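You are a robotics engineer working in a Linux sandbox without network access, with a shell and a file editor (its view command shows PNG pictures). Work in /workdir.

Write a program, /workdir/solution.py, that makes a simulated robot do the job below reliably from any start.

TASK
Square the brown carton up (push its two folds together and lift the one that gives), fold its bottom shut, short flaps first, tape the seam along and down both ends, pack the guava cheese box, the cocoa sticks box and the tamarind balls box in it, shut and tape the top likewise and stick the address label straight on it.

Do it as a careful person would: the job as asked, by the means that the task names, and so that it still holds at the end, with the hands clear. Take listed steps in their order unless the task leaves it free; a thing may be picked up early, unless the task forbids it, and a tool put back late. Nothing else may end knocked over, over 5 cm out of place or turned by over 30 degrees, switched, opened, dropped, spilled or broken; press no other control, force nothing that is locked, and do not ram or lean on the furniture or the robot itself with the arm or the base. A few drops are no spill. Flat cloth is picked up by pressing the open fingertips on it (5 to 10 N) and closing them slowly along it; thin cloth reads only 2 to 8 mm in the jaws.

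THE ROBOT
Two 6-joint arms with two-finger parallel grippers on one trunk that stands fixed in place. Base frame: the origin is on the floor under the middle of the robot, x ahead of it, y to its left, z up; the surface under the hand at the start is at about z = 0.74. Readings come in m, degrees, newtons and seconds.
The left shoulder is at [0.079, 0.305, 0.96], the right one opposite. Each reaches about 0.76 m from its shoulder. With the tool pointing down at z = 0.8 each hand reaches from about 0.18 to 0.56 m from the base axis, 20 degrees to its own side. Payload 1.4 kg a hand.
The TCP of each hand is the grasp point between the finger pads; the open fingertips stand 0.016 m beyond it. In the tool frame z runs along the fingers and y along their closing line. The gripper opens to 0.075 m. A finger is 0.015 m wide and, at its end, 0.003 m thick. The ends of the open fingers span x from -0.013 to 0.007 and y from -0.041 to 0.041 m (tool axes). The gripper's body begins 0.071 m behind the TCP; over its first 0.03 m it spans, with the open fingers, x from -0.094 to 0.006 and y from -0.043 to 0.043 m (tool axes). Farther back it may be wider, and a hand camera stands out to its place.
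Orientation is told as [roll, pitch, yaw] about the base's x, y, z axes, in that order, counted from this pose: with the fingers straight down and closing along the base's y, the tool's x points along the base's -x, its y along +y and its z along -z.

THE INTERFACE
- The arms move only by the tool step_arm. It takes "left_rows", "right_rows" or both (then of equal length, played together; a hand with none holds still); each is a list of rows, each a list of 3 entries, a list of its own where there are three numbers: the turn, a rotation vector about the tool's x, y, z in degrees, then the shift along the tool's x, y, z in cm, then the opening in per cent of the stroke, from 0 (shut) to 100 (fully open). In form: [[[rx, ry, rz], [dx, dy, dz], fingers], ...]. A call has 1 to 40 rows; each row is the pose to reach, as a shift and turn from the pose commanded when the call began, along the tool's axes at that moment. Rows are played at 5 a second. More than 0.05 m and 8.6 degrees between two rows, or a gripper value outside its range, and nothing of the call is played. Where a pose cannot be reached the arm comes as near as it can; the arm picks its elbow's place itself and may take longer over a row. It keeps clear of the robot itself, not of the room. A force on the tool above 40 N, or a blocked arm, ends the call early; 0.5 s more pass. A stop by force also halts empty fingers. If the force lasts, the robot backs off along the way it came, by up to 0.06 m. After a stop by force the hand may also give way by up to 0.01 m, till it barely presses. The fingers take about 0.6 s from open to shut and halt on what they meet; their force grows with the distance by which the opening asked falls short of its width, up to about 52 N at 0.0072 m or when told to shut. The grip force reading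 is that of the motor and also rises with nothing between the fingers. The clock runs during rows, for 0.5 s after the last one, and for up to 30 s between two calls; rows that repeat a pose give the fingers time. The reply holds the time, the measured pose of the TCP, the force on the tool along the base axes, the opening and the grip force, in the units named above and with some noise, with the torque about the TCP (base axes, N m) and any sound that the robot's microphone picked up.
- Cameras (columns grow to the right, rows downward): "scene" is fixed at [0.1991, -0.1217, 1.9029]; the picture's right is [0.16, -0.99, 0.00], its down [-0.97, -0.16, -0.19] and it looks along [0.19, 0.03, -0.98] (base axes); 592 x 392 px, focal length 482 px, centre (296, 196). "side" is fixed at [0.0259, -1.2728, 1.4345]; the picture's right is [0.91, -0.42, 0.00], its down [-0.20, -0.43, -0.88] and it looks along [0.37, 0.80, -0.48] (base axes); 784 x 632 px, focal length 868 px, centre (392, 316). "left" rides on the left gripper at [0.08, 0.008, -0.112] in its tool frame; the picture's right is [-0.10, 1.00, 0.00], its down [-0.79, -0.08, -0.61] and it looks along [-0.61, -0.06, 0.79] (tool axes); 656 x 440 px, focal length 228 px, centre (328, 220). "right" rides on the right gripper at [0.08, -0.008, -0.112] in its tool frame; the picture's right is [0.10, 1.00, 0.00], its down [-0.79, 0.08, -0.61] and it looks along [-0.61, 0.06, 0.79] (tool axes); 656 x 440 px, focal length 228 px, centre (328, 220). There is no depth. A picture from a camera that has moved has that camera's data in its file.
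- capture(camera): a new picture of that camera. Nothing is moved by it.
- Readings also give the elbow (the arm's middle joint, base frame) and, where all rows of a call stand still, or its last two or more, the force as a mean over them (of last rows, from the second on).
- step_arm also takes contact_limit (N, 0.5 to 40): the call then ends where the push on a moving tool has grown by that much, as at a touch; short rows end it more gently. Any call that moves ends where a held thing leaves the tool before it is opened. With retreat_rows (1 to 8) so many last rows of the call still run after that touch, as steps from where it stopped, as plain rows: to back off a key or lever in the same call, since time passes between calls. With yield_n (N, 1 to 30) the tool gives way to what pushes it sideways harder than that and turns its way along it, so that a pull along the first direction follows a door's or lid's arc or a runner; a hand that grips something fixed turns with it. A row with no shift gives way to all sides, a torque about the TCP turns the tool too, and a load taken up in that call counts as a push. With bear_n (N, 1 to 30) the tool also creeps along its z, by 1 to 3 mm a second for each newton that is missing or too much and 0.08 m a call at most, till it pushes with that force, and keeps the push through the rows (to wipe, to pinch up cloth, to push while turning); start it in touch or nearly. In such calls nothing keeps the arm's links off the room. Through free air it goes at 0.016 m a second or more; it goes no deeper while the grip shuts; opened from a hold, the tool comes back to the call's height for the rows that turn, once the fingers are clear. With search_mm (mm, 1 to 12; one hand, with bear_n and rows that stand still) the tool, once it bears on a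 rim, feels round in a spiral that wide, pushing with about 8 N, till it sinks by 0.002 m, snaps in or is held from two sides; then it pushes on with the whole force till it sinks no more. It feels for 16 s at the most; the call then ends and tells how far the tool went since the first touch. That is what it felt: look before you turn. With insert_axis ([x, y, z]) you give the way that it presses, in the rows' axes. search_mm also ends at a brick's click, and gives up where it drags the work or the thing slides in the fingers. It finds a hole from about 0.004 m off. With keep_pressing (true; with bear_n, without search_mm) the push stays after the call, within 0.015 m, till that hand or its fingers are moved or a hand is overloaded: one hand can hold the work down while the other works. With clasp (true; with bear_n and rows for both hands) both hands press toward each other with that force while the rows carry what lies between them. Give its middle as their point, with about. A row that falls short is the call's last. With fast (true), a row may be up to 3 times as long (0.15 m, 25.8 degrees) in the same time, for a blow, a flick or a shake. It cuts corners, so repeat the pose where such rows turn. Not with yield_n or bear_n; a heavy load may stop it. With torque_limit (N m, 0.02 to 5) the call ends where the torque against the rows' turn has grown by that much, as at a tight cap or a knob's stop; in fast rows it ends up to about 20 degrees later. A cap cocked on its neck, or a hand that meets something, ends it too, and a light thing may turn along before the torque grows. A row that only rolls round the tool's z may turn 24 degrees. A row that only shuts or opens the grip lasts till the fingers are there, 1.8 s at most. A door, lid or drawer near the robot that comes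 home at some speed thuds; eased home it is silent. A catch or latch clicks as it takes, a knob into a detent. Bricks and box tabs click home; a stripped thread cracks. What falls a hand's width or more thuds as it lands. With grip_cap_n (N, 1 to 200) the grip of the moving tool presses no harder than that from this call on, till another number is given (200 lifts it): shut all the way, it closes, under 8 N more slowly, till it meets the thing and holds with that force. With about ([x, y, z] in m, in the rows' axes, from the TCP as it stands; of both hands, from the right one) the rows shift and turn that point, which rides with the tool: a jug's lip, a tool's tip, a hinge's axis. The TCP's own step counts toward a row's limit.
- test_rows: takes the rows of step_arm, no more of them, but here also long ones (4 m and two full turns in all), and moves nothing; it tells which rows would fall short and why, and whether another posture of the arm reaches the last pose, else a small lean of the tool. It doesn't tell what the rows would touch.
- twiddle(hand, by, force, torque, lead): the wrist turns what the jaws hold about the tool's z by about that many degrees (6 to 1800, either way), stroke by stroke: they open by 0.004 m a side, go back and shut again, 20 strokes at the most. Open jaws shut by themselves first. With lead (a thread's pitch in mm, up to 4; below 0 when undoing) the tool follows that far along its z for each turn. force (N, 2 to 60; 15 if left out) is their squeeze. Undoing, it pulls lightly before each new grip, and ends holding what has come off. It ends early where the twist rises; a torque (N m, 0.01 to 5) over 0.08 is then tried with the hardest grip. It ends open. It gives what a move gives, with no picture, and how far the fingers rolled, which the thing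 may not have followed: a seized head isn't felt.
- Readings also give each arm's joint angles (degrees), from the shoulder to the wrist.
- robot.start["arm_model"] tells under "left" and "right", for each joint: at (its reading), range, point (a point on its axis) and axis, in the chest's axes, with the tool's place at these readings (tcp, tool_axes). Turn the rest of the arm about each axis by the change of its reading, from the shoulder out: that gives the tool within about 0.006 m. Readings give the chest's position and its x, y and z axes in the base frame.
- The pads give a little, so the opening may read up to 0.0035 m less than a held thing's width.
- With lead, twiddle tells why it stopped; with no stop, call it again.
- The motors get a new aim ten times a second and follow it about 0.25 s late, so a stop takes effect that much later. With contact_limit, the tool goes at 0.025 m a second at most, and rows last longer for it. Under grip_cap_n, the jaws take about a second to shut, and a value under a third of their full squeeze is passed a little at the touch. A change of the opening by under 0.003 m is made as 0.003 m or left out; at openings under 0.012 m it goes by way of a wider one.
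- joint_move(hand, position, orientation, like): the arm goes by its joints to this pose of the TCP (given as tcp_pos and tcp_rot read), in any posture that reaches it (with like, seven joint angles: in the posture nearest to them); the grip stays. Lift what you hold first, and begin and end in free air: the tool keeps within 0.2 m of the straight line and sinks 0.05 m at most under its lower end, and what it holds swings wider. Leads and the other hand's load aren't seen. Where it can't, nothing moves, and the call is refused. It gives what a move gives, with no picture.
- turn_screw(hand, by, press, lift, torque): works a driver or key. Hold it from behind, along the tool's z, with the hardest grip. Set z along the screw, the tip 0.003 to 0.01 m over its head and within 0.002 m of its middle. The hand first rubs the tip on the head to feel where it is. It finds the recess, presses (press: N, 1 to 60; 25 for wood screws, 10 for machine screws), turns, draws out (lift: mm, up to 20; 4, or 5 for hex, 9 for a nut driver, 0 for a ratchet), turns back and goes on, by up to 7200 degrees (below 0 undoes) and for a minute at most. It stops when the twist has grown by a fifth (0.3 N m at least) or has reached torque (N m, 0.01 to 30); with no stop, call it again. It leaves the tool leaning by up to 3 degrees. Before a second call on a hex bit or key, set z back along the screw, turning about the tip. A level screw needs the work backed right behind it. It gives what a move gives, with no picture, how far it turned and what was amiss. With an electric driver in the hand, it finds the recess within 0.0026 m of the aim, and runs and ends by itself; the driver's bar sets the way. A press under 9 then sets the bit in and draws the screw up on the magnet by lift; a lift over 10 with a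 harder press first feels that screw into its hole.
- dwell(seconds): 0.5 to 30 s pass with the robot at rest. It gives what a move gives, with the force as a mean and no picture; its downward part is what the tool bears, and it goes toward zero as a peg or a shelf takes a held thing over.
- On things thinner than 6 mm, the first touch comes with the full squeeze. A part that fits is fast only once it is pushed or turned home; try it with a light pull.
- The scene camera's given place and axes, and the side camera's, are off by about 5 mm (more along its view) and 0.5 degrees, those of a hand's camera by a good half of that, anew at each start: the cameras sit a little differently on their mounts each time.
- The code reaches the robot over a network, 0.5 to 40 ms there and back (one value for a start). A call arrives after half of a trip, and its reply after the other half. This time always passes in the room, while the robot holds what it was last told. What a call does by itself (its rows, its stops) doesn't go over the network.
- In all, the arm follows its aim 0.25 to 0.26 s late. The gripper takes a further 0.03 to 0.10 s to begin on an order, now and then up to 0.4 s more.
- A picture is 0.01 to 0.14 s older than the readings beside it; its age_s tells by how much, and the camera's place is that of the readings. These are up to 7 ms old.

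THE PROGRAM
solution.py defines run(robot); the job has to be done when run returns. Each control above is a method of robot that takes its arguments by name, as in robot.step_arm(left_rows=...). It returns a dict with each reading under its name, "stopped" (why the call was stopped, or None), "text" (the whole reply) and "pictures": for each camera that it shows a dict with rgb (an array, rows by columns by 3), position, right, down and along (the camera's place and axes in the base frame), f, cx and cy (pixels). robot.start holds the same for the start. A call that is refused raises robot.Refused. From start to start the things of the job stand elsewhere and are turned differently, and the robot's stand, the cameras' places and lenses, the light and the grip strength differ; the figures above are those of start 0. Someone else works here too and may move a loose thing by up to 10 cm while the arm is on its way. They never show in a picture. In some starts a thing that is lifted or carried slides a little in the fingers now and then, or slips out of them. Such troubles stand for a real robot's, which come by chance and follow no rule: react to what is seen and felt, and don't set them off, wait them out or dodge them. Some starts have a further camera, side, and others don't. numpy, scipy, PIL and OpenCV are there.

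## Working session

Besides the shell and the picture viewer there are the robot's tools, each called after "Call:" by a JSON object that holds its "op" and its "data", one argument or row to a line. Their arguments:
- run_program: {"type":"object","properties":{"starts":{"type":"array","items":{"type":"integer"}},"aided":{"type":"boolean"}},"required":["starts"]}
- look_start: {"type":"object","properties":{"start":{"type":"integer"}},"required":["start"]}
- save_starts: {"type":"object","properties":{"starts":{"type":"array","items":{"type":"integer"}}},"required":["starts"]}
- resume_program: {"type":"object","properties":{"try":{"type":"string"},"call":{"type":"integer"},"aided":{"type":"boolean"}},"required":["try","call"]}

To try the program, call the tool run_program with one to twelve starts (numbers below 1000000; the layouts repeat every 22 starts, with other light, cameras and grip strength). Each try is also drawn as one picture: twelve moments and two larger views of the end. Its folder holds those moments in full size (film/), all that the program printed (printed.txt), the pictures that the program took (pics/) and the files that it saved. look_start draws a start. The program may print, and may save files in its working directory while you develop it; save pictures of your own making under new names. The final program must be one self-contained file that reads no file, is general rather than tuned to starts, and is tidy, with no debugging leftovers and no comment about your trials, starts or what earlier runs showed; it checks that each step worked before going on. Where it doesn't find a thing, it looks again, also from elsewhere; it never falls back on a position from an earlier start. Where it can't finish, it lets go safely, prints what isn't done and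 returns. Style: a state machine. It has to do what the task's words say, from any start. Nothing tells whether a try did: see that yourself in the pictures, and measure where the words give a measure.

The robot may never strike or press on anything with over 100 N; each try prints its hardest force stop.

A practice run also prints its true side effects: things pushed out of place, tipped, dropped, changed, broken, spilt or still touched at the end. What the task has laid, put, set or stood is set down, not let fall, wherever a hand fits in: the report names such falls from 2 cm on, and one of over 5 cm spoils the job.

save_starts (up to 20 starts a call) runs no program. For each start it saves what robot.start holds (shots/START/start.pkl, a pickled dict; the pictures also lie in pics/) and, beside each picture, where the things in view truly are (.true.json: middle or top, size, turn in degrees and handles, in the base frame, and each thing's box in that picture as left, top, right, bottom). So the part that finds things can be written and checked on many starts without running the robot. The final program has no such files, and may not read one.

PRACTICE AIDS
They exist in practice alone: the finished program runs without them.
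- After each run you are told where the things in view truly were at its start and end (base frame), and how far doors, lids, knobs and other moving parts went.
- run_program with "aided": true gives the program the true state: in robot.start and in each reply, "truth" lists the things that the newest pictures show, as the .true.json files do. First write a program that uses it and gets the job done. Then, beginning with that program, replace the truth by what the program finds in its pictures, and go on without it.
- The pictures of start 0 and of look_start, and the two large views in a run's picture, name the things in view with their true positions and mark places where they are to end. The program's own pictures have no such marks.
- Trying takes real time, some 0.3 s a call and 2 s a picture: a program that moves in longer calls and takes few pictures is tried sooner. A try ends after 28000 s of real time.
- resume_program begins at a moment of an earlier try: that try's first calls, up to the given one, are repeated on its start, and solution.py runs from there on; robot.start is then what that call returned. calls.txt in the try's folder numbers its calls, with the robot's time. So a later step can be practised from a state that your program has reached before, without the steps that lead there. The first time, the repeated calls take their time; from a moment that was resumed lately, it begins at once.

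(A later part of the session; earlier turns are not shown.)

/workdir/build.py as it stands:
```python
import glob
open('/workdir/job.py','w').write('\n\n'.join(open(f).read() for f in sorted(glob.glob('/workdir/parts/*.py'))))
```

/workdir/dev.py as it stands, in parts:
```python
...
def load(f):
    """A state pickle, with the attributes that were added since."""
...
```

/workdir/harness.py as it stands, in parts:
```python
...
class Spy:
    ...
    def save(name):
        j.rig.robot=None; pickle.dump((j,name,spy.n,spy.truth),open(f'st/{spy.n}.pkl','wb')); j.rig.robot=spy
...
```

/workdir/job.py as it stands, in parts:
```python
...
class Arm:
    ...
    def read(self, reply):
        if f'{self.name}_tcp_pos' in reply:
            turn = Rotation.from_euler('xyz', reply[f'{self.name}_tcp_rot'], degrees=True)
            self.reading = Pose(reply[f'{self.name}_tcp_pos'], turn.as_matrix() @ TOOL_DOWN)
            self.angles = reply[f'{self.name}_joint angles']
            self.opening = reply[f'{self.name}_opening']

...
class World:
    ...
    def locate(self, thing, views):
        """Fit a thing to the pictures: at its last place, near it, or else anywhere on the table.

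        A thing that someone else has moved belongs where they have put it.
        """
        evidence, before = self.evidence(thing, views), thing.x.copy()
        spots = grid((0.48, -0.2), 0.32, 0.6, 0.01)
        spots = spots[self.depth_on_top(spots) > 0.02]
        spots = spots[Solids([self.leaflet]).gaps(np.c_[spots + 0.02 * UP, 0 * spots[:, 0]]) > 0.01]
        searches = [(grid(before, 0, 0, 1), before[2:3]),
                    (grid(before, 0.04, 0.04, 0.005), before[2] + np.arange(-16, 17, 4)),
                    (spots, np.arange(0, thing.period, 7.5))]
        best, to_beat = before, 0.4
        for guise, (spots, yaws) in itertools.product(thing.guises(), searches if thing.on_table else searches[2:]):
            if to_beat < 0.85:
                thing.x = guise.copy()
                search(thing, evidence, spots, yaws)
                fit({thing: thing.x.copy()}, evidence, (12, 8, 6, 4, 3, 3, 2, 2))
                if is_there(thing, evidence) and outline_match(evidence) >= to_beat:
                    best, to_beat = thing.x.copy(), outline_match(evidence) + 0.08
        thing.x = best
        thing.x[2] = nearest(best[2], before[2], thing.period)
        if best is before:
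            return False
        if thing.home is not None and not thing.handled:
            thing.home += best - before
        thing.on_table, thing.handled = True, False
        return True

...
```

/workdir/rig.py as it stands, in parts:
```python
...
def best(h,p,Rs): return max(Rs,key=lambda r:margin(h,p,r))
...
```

View /workdir/tmp/g167.png

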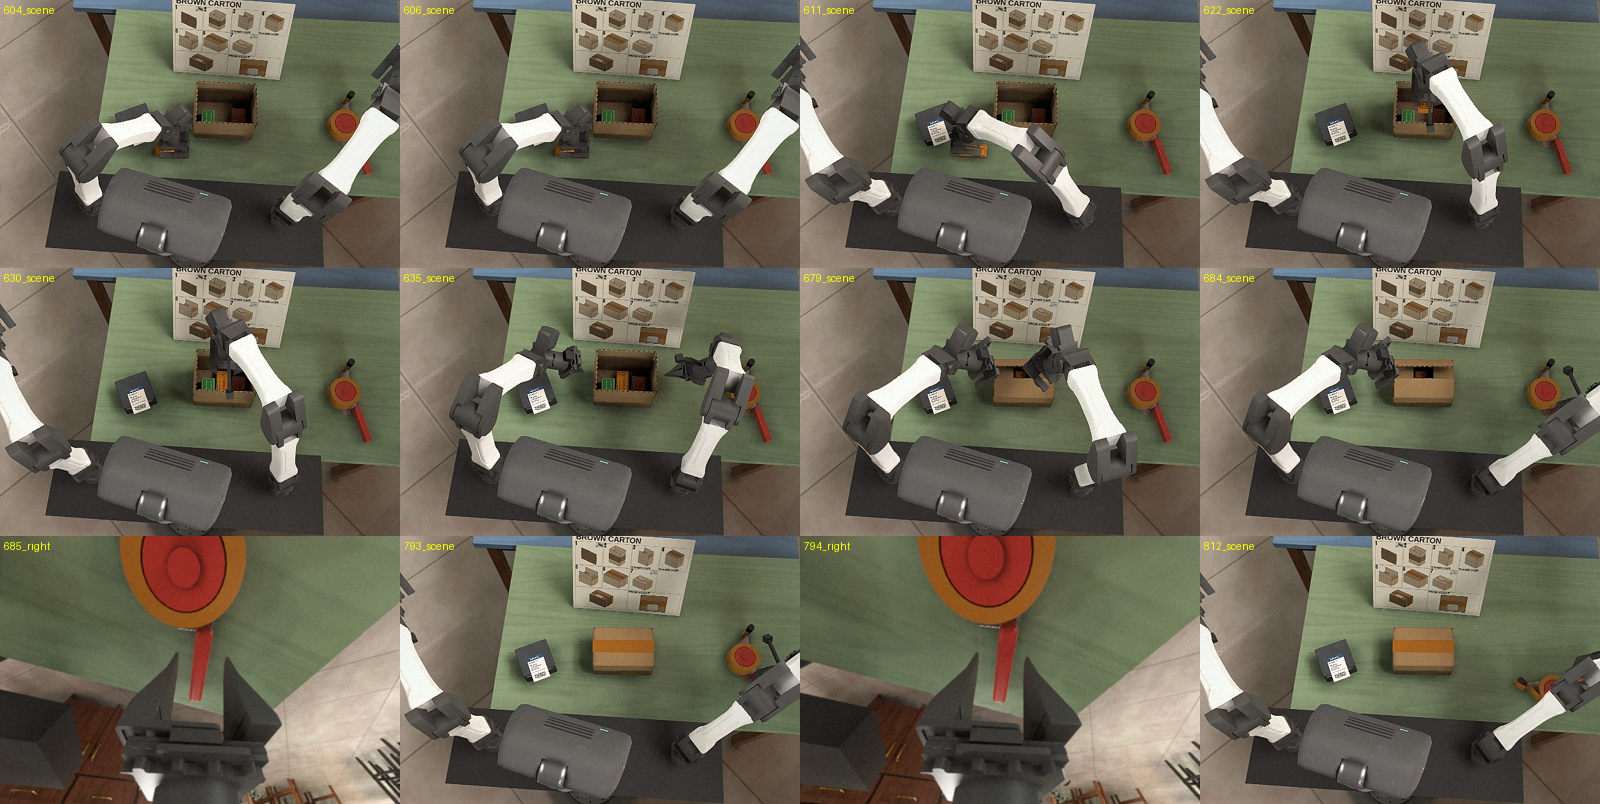

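```bash
cd /workdir && ls runs/175_start167/pics | grep png | sort -n | awk -F_ '$1>40 && $1<600' | sed 's/.png//; s/_scene/s/; s/_right/r/; s/_left/l/' | tr '\n' ' '; echo; sed -n 198,246p solution.py; sed -n 628,700p solution.py; sed -n 1056,1087p solution.py; sed -n 1719,1750p solution.py; python3 - <<'E'
import json,numpy as np,glob,re
for f in sorted(glob.glob('/workdir/runs/175_start167/pics/*_right.json'),key=lambda s:int(re.findall(r'(\d+)_right',s)[0])):
    p=json.load(open(f)); n=re.findall(r'(\d+)_right',f)[0]
    if p['position'][1]<-0.45 and p['position'][2]<1.1: print(n,np.round(p['position'],3),round(np.degrees(np.arctan2(p['right'][1],p['right'][0]))))
E
```

```text
043r 045r 048r 050r 052r 055r 057r 060s 065s 066l 068l 072l 083s 084l 087s 088l 090l 094l 105s 106l 109s 110r 112r 116r 123s 124r 125s 130s 131r 139s 140r 144s 145l 150s 151l 152s 156s 157l 158r 183s 184l 185r 186s 190s 191l 204s 205l 206r 207s 212s 213l 214r 225s 226l 259s 260l 261r 264s 265r 267r 271r 273r 278s 279l 280r 292s 293r 296s 297r 300s 301r 303r 307r 309r 314s 315l 316r 327s 328r 331s 332r 335s 336r 338r 342r 344r 349s 350l 351r 357r 362r 366r 369r 374r 378r 383r 387r 393r 398r 402r 406r 410r 415r 423r 428r 432r 446s 447r 448s 451s 452r 490s 491l 492r 493s 497s 498l 510s 511l 512r 513s 517s 518r 520r 524r 528s 529r 535r 536s 541s 542l 544l 548l 557s 558l 559s 564s 565r 567r 571r 575s 576r 582r 583s 588s 589l 591l 595l 
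class Arm:
    """One arm: its kinematics, its calibration and its last readings.

    Joints are yaw, shoulder, elbow, wrist pitch, wrist swing and roll. The calibration x holds
    the six joints' offsets, the shift and the tilt of the arm's foot, and the shift and the turn
    of the camera on its mount.
    """

    UPPER, FORE, WRIST, HAND, OFFSET, BEND = 0.264, 0.2522, 0.074, 0.1663, 0.0439, 13.76
    LOW = np.array([-148.0, -88, 24, -88, -88, -118])
    HIGH = np.array([148.0, 118, 175, 88, 88, 118])
    SERVO_GIVE = np.array([0.2, 0.2, 0.2, 4.2, 4.2, 4.2])
    GEAR_GIVE = np.array([0.04, 0.04, 0.04, 0.4, 0.4, 0.4])
    GEAR_PLAY = np.array([0, 0, 0, 0.12, 0.12, 0.12])
    LINK_WEIGHTS = np.array([13.7, 9.8, 4.4, 3.9, 5.9])

    def __init__(self, name):
        self.name = name
        self.side = 1 if name == 'left' else -1
        self.base = np.array([0.06, 0.3 * self.side, 0.96])
        self.x = np.zeros(17)
        self.sigma = np.array([0.4, 0.4, 0.4, 3.0, 3.0, 3.0] + [0.003] * 3 + [0.3, 0.8]
                              + [0.003, 0.003, 0.006] + [0.3] * 3)
        self.trim = np.zeros(6)
        self.jaws = FULL_OPENING
        self.load = self.grip = None
        self.reading = self.angles = self.opening = None
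        self.goal = self.sent = None
        self.in_step = False

    def read(self, reply):
        if f'{self.name}_tcp_pos' in reply:
            turn = Rotation.from_euler('xyz', reply[f'{self.name}_tcp_rot'], degrees=True)
            self.reading = Pose(reply[f'{self.name}_tcp_pos'], turn.as_matrix() @ TOOL_DOWN)
            self.angles = reply[f'{self.name}_joint angles']
            self.opening = reply[f'{self.name}_opening']

    @property
    def cargo(self):
        """The bulk of the thing held, as balls in the tool's frame."""
        return placed(self.grip.inverse(), self.load.balls) if self.load else np.zeros((0, 4))

    def shed_load(self):
        """Note that the thing held is on the table, as near as is known under the hand."""
        self.load.put(self.pose @ self.grip.inverse())
        self.load.on_table, self.load = True, None

    def bearing(self, point):
        return heading(point - self.base)
class Mount:
    """The calibration of a fixed camera: its shift and its turn."""

    def __init__(self):
        self.x = np.zeros(6)
        self.sigma = np.array([0.005, 0.005, 0.01, 0.5, 0.5, 0.5])


class View:
    """One picture, sorted into colours, with the camera's pose and the arms' bulk at that time."""

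    def __init__(self, picture, owner, arms, table_tints):
        self.rgb, self.owner = np.asarray(picture['rgb']), owner
        self.size = self.rgb.shape[:2]
        self.focal, self.centre = picture['f'], np.array([picture['cx'], picture['cy']]) - 0.5
        axes = np.column_stack([picture['right'], picture['down'], picture['along']])
        self.told = Pose(picture['position'], Rotation.from_matrix(axes).as_matrix())
        self.postures = {arm: (arm.joints(arm.footing.inverse() @ arm.pose) - arm.x[:6], arm.opening)
                         for arm in arms}
        if owner in arms:
            self.told = owner.reading.inverse() @ self.told
        self.colour = self.sort_colours(table_tints.setdefault(owner, []))
        self.robot = None
        self.mask_robot()

    @property
    def mount(self):
        return self.told @ Pose(self.owner.x[-6:-3], rotation(self.owner.x[-3:]))

    @property
    def pose(self):
        if self.owner not in self.postures:
            return self.mount
        arm = self.owner
        return arm.footing @ arm.tool(self.postures[arm][0] + arm.x[:6]) @ self.mount

    def project(self, points, pose=None):
        """The pixels of points, and their depths."""
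        local = (pose or self.pose).inverse() @ points
        depth = local[..., 2]
        return self.centre + self.focal * local[..., :2] / np.maximum(depth, 0.01)[..., None], depth

    def on_table(self, pixels):
        """Where the rays of pixels meet the table's plane."""
        pose = self.pose
        rays = np.c_[(pixels - self.centre) / self.focal, np.ones(len(pixels))] @ pose.R.T
        return pose.p + rays * (TABLE - pose.p[2]) / np.minimum(rays[:, 2:], -1e-3)

    def sort_colours(self, known_tints):
        logs = np.log(cv2.GaussianBlur(self.rgb.astype(np.float32), (0, 0), 0.7) + 4)
        tint = logs[..., [0, 2, 1]] - logs[..., 1:2] * (1, 1, 0)
        rows, columns = np.mgrid[:self.size[0]:4, :self.size[1]:4].reshape(2, -1)
        sample, spots = tint[rows, columns], self.on_table(np.c_[columns, rows])
        green = ((np.abs(spots[:, :2] - (0.45, -0.2)) < (0.14, 0.45)).all(1)
                 & (sample[:, 0] < 0.15) & (sample @ (1, 0.6, 0) < -0.14))
        if green.sum() > 150:
            known_tints.append(np.median(sample[green], 0))
        if not known_tints:
            return np.full(self.size, COLOURS.index('blue'))
        tint -= np.median(known_tints, 0)
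        kinds = [(k, shade) for k, shades in enumerate(TINTS.values()) for shade in shades]
        distances = [(tint[..., 0] - u) ** 2 + 0.6 * (tint[..., 1] - v) ** 2 for _, (u, v) in kinds]
        colour = np.array([k for k, _ in kinds])[np.argmin(distances, 0)]
        colour[(colour == COLOURS.index('grey')) & (tint[..., 2] > 0.05)] = COLOURS.index('white')
        colour[logs.min(2) > math.log(OVEREXPOSED + 4)] = COLOURS.index('white')
        colour[(colour == COLOURS.index('table')) & (tint[..., 2] < -1.15)] = COLOURS.index('grey')
        colour[(colour == COLOURS.index('table')) & within_print(logs[..., 0])] = COLOURS.index('green')
        return colour.astype(np.uint8)

    def shows(self, colour):
        return (self.colour == COLOURS.index(colour)).astype(np.uint8)

    def mask_robot(self):
class Rig:
    """Moves the arms in true coordinates, finds ways round things and takes pictures."""

    def __init__(self, robot, world):
        self.robot, self.world = robot, world
        self.left, self.right = self.arms = Arm('left'), Arm('right')
        self.scene, self.table_tints = Mount(), {}
        self.heard = []
        for arm in self.arms:
            arm.read(robot.start)
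            arm.goal = arm.sent = arm.reading

    def other(self, arm):
        return self.right if arm is self.left else self.left

    def call(self, tool, **arguments):
        try:
            reply = getattr(self.robot, tool)(**arguments)
        except self.robot.Refused as refusal:
            raise Trouble(f'{tool} was refused: {refusal}') from None
        for arm in self.arms:
            arm.read(reply)
        for line in reply['text'].splitlines():
            if line.startswith('heard:'):
                self.heard += line.replace(',', ' ').split()[1:]
        return reply

    def look(self, owner):
        camera = 'scene' if owner is self.scene else owner.name
        picture = self.call('capture', camera=camera)['pictures'][camera]
        return View(picture, owner, self.arms, self.table_tints)

class Seat:
    """How the tape gun sits in the jaws, as told by the red core of its roll in the hand's pictures.

    x holds its shift in the tool's frame and its turn round the jaws' closing line.
    """

    PIVOT = Pose((-0.03, 0, 0))

    def __init__(self, rig):
        self.rig, self.arm = rig, rig.right
        self.x, self.first, self.sigma = np.zeros(4), np.zeros(4), np.array([0.005, 0.005, 0.005, 0])
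        self.measure()
        self.first, self.sigma = self.x.copy(), np.array([0.004, 0, 0.001, 10])

    def slip(self, x):
        return self.PIVOT @ Pose(x[:3], ry(x[3])) @ self.PIVOT.inverse()

    def blocks(self):
        return self.arm.pose @ self.slip(self.x) @ Gun.GRIP.inverse() @ Gun.CORE

    def measure(self):
        view = self.rig.look(self.arm)
        evidence = {(self, view): 2 * np.float32(view.shows('red') + view.shows('pink')) - 1}
        fit({self: self.first}, evidence, (60, 40, 25, 15, 8, 5, 3))
        return outline_match(evidence, 5) > 0.5

    def follow(self):
        """Correct the hand's grip by what the gun has slid since it was taken; gives the angle of that."""
        if self.measure():
            self.arm.grip = Gun.GRIP @ self.slip(self.x - self.first).inverse()
        return norm(Gun.GRIP.turn_to(self.arm.grip))

045 [ 0.163 -0.545  1.091] 137
048 [ 0.119 -0.537  0.896] 82
057 [ 0.268 -0.496  1.02 ] -47
110 [ 0.248 -0.606  0.952] 114
112 [ 0.247 -0.604  0.923] 114
116 [ 0.247 -0.606  0.881] 114
124 [ 0.209 -0.647  0.949] 114
158 [ 0.302 -0.493  0.87 ] 93
265 [ 0.394 -0.56   0.947] -64
267 [ 0.395 -0.563  0.917] -66
271 [ 0.396 -0.563  0.876] -66
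273 [ 0.396 -0.565  0.876] -67
297 [ 0.331 -0.513  1.049] 99
301 [ 0.397 -0.556  0.945] -65
303 [ 0.398 -0.559  0.918] -65
307 [ 0.398 -0.562  0.875] -66
309 [ 0.399 -0.562  0.875] -66
332 [ 0.343 -0.498  1.048] 99
336 [ 0.425 -0.553  0.944] -64
338 [ 0.424 -0.557  0.916] -65
342 [ 0.424 -0.556  0.876] -65
344 [ 0.424 -0.558  0.875] -66
447 [ 0.428 -0.555  0.941] -65
685 [ 0.426 -0.553  0.947] -65
687 [ 0.426 -0.555  0.917] -65
691 [ 0.424 -0.555  0.875] -65
693 [ 0.424 -0.555  0.875] -66
794 [ 0.429 -0.554  0.94 ] -66
797 [ 0.435 -0.552  0.945] -65
799 [ 0.435 -0.551  0.916] -65
803 [ 0.435 -0.555  0.876] -65
813 [ 0.318 -0.565  0.949] 25
```

```bash
cd /workdir && python3 - <<'E'
from PIL import Image, ImageDraw
d='runs/175_start167/pics/'
names=['000_scene','105_scene','109_scene','110_right','123_scene','124_right','125_scene','130_scene','259_scene','264_scene','265_right','292_scene','296_scene','297_right','300_scene','301_right','327_scene','331_scene','332_right','335_scene']
S=Image.new('RGB',(4*400,5*268))
for i,n in enumerate(names):
    im=Image.open(d+n+'.png').convert('RGB').resize((400,268)); ImageDraw.Draw(im).text((4,4),n,fill=(255,255,0)); S.paste(im,((i%4)*400,(i//4)*268))
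S.save('tmp/g167.png')
E
sed -n 2360,2434p solution.py; awk '$1>250 && $1<345' runs/175_start167/calls.txt | awk '{printf "%s:%s:%s ", $1,$2,substr($4,1,4)}'
```

```text
            pose = tip_at(flap @ (-0.003, 0.015, 0.054), carton.pose.R @ aim(azimuth, 55), (0.004, 0, 0.016))
            return pose.pressing(force * flap.R[:, 0])

        def ease(dip):
            turns = ((first, 0), (20, 0), (40, 0), (60, 0), (58, 18), (64, 32), (78, 62), (90, 90))
            return rig.ease(left, [hold(dip, first).backed(0.055)] + [hold(dip, *turn) for turn in turns],
                            obstacles, FLAP_JAWS)

        dip = choose(range(8, 39, 3), ease, 'take the far flap', 2)
        azimuth = choose((150, 135, 165, 120), lambda azimuth: rig.ease(right, [push(azimuth, -30), push(azimuth, 90)],
                                                                        obstacles, 0), 'push the near flap')
        rig.travel(left, hold(dip, first).backed(0.055), FLAP_JAWS)
        planned = carton.pose
        self.find(carton, left)
        if not carton.pose.is_near(planned, 0.03, 15):
            raise Trouble('the carton has slipped away')
        self.close_in({left: [hold(dip, first).backed(0.04), hold(dip, first)]})
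        self.pinch(left)
        rig.move(left, *map(bearing, np.linspace(first, 40, 8)), speed=0.04)
        if right.goal.wrench.any():
            rig.move(right, right.goal.raised(0.02), right.goal.raised(0.1))
        rig.move(left, bearing(50), bearing(60), speed=0.04)
        carton.upper[carton.BACK] = 60
        rig.travel(right, push(azimuth, -30), 0)
        self.close_in({right: [push(azimuth, -15), push(azimuth, 0), push(azimuth, 10, 3)]}, 0.03)
        force = 5
        for angle in (17, 24, 31, 39, 47, 56, 65, 74, 83, 92, 92):
            rig.move_together({left: [bearing(np.clip(90 - angle, 50, 60), pull=0.7 * force * cos_sin(angle)[0])],
                               right: [push(azimuth, angle, force)]}, 0.04)
            force += np.clip(200 * (right.lag - left.lag) @ carton.flap(carton.FRONT, angle).R[:, 0], -1.5, 1.5) + 0.3
        left.jaws = carton.CARD
        rig.move(left, bearing(52, 4, FLAP_JAWS / 2, pull=1.5), bearing(58, 18, FLAP_JAWS, pull=2.5),
                 speed=0.02, jaws=FLAP_JAWS)
        rig.move(left, *[bearing(angle, turn, FLAP_JAWS, pull=pull)
                         for angle, turn, pull in np.linspace((64, 32, 2.5), (92, 92, 1), 4)], speed=0.04)
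        rig.move_together({left: [hold(dip + (92 - angle) / 6, angle, angle, FLAP_JAWS) for angle in (75, 60, 45)],
                           right: [push(azimuth, angle) for angle in (75, 60, 45)]}, 0.04)
        rig.move_together({arm: [arm.goal.backed(0.04).raised(0.03)] for arm in rig.arms})
        carton.upper[1::2] = 43

    # -------------------------------------------------------------------------- the tape

    def tape(self):
        """Tape the seam in one strip: up the right wall, along the top and down the left wall."""
        rig, carton, left, right = self.rig, self.carton, self.left, self.right
        self.centre()
        self.take_gun()
        strip = Strip(rig, carton)
        rig.move(right, right.goal.raised(HOVER))

        def flatten(height):
            return tip_at(carton.rim @ (-0.07, 0, height), carton.pose.R @ aim(0, 32), FINGER_EDGE)

        rig.travel(right, strip.gun_at(strip.UP_WALL[0] + (0.05, 0, 0)))
        self.approach(carton, {left: flatten(0.06).backed(0.07)}, 0.07)
        if strip.seat.follow() > 8:
            raise Moved('the tape gun has turned in the jaws')
        self.close_in({left: [flatten(0.065), flatten(0.04)]})
        rig.move(left, flatten(0.025).pressing(-8 * UP), flatten(0.002).pressing(-21 * UP), speed=0.04, jaws=0.03)
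        rig.move(right, strip.gun_at(strip.UP_WALL[0] + (0.015, 0, 0)))
        strip.roll(strip.UP_WALL, 2)
        strip.round_corner(strip.UP_WALL, strip.FIRST_HALF)
        strip.roll(strip.FIRST_HALF, 8)
        rig.move(left, flatten(0.002), flatten(0.04))
        carton.upper[:] = 90
        self.park(left)
        strip.roll(strip.SECOND_HALF, 14)
        strip.round_corner(strip.SECOND_HALF, strip.down_wall)
        self.brace(left, [right.goal] + [strip.gun_at(place, strip.PUSH) for place in strip.down_wall],
                   offsets=(-0.01, -0.04, -0.07, 0.04))
        strip.roll(strip.down_wall, 17)
        rig.move(right, strip.gun_at(strip.down_wall[1] - (0.015, 0, 0)))
        self.unbrace(left)
        strip.cut()

251:423.4:step 252:423.4:capt 253:423.5:capt 254:423.6:capt 255:426.2:step 256:429.1:step 257:435.1:step 258:436.0:step 259:436.9:step 260:438.2:step 261:439.1:step 262:440.6:step 263:443.8:step 264:447.0:step 265:447.0:capt 266:447.1:capt 267:458.5:step 268:460.8:step 269:460.8:capt 270:460.9:capt 271:466.7:step 272:470.4:step 273:470.4:capt 274:470.5:capt 275:471.7:step 276:471.8:capt 277:472.8:step 278:473.7:step 279:475.4:step 280:475.4:capt 281:476.8:step 282:476.8:capt 283:478.4:step 284:484.4:step 285:487.2:step 286:490.2:step 287:490.3:capt 288:490.3:capt 289:490.5:capt 290:493.2:step 291:496.1:step 292:502.1:step 293:503.1:step 294:504.0:step 295:505.3:step 296:506.2:step 297:507.7:step 298:510.8:step 299:513.9:step 300:513.9:capt 301:514.0:capt 302:524.1:step 303:526.4:step 304:526.4:capt 305:526.5:capt 306:532.5:step 307:536.0:step 308:536.0:capt 309:536.1:capt 310:537.4:step 311:537.4:capt 312:538.4:step 313:539.3:step 314:541.0:step 315:541.0:capt 316:542.3:step 317:542.3:capt 318:543.9:step 319:549.9:step 320:552.6:step 321:555.3:step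 322:555.3:capt 323:555.4:capt 324:555.5:capt 325:557.1:step 326:558.1:step 327:559.4:step 328:563.3:step 329:564.4:step 330:564.4:capt 331:566.2:step 332:567.2:step 333:568.1:step 334:569.0:step 335:569.0:capt 336:570.0:step 337:570.9:step 338:571.8:step 339:571.9:capt 340:573.3:step 341:575.8:step 342:575.8:capt 343:577.6:step 344:578.5:step 
```

View /workdir/tmp/g167.png

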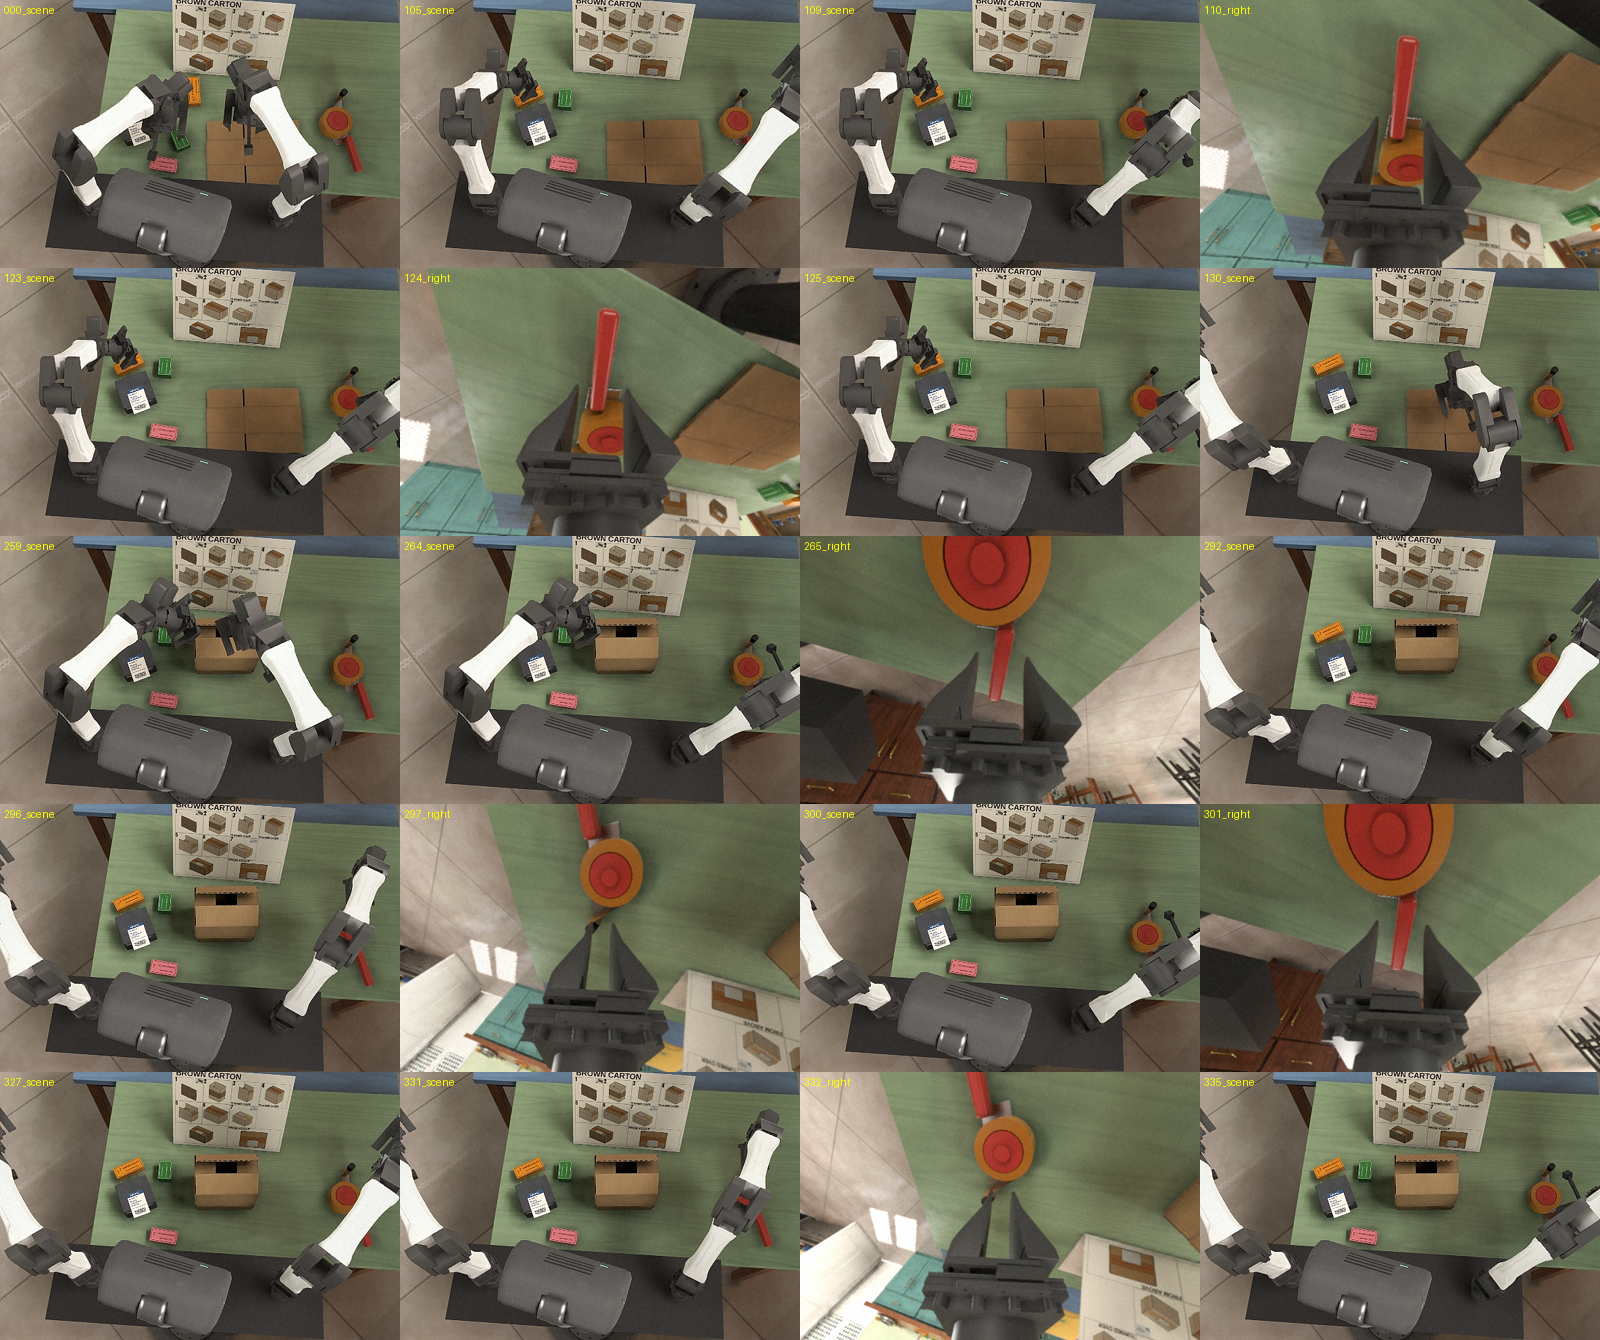

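```bash
cd /workdir && cp solution.py tmp/job_175.py && grep -ln "someone else has moved belongs" parts/*.py && python3 - <<'E'
import glob
for f in glob.glob('/workdir/parts/*.py'):
    s=open(f).read()
    if 'someone else has moved belongs' in s:
        s=s.replace("""        A thing that someone else has moved belongs where they have put it.
""","""        A thing that someone else has shifted belongs where they have put it. A wide turn is not
        taken for that, since a half hidden thing can be mistaken by as much.
""")
        old="if thing.home is not None and not thing.handled:"
        assert s.count(old)==1
        s=s.replace(old,"if thing.home is not None and not thing.handled and abs(best[2] - before[2]) < 25:")
        open(f,'w').write(s)
E
python3 build.py; diff tmp/job_175.py job.py; python3 -c "import job" && cp job.py solution.py; ls runs | grep -E "_start(158|159|16[0-6]|168)$"
```

```text
parts/e_world.py
936c936,937
<         A thing that someone else has moved belongs where they have put it.
---
>         A thing that someone else has shifted belongs where they have put it. A wide turn is not
>         taken for that, since a half hidden thing can be mistaken by as much.
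957c958
<         if thing.home is not None and not thing.handled:
---
>         if thing.home is not None and not thing.handled and abs(best[2] - before[2]) < 25:
```

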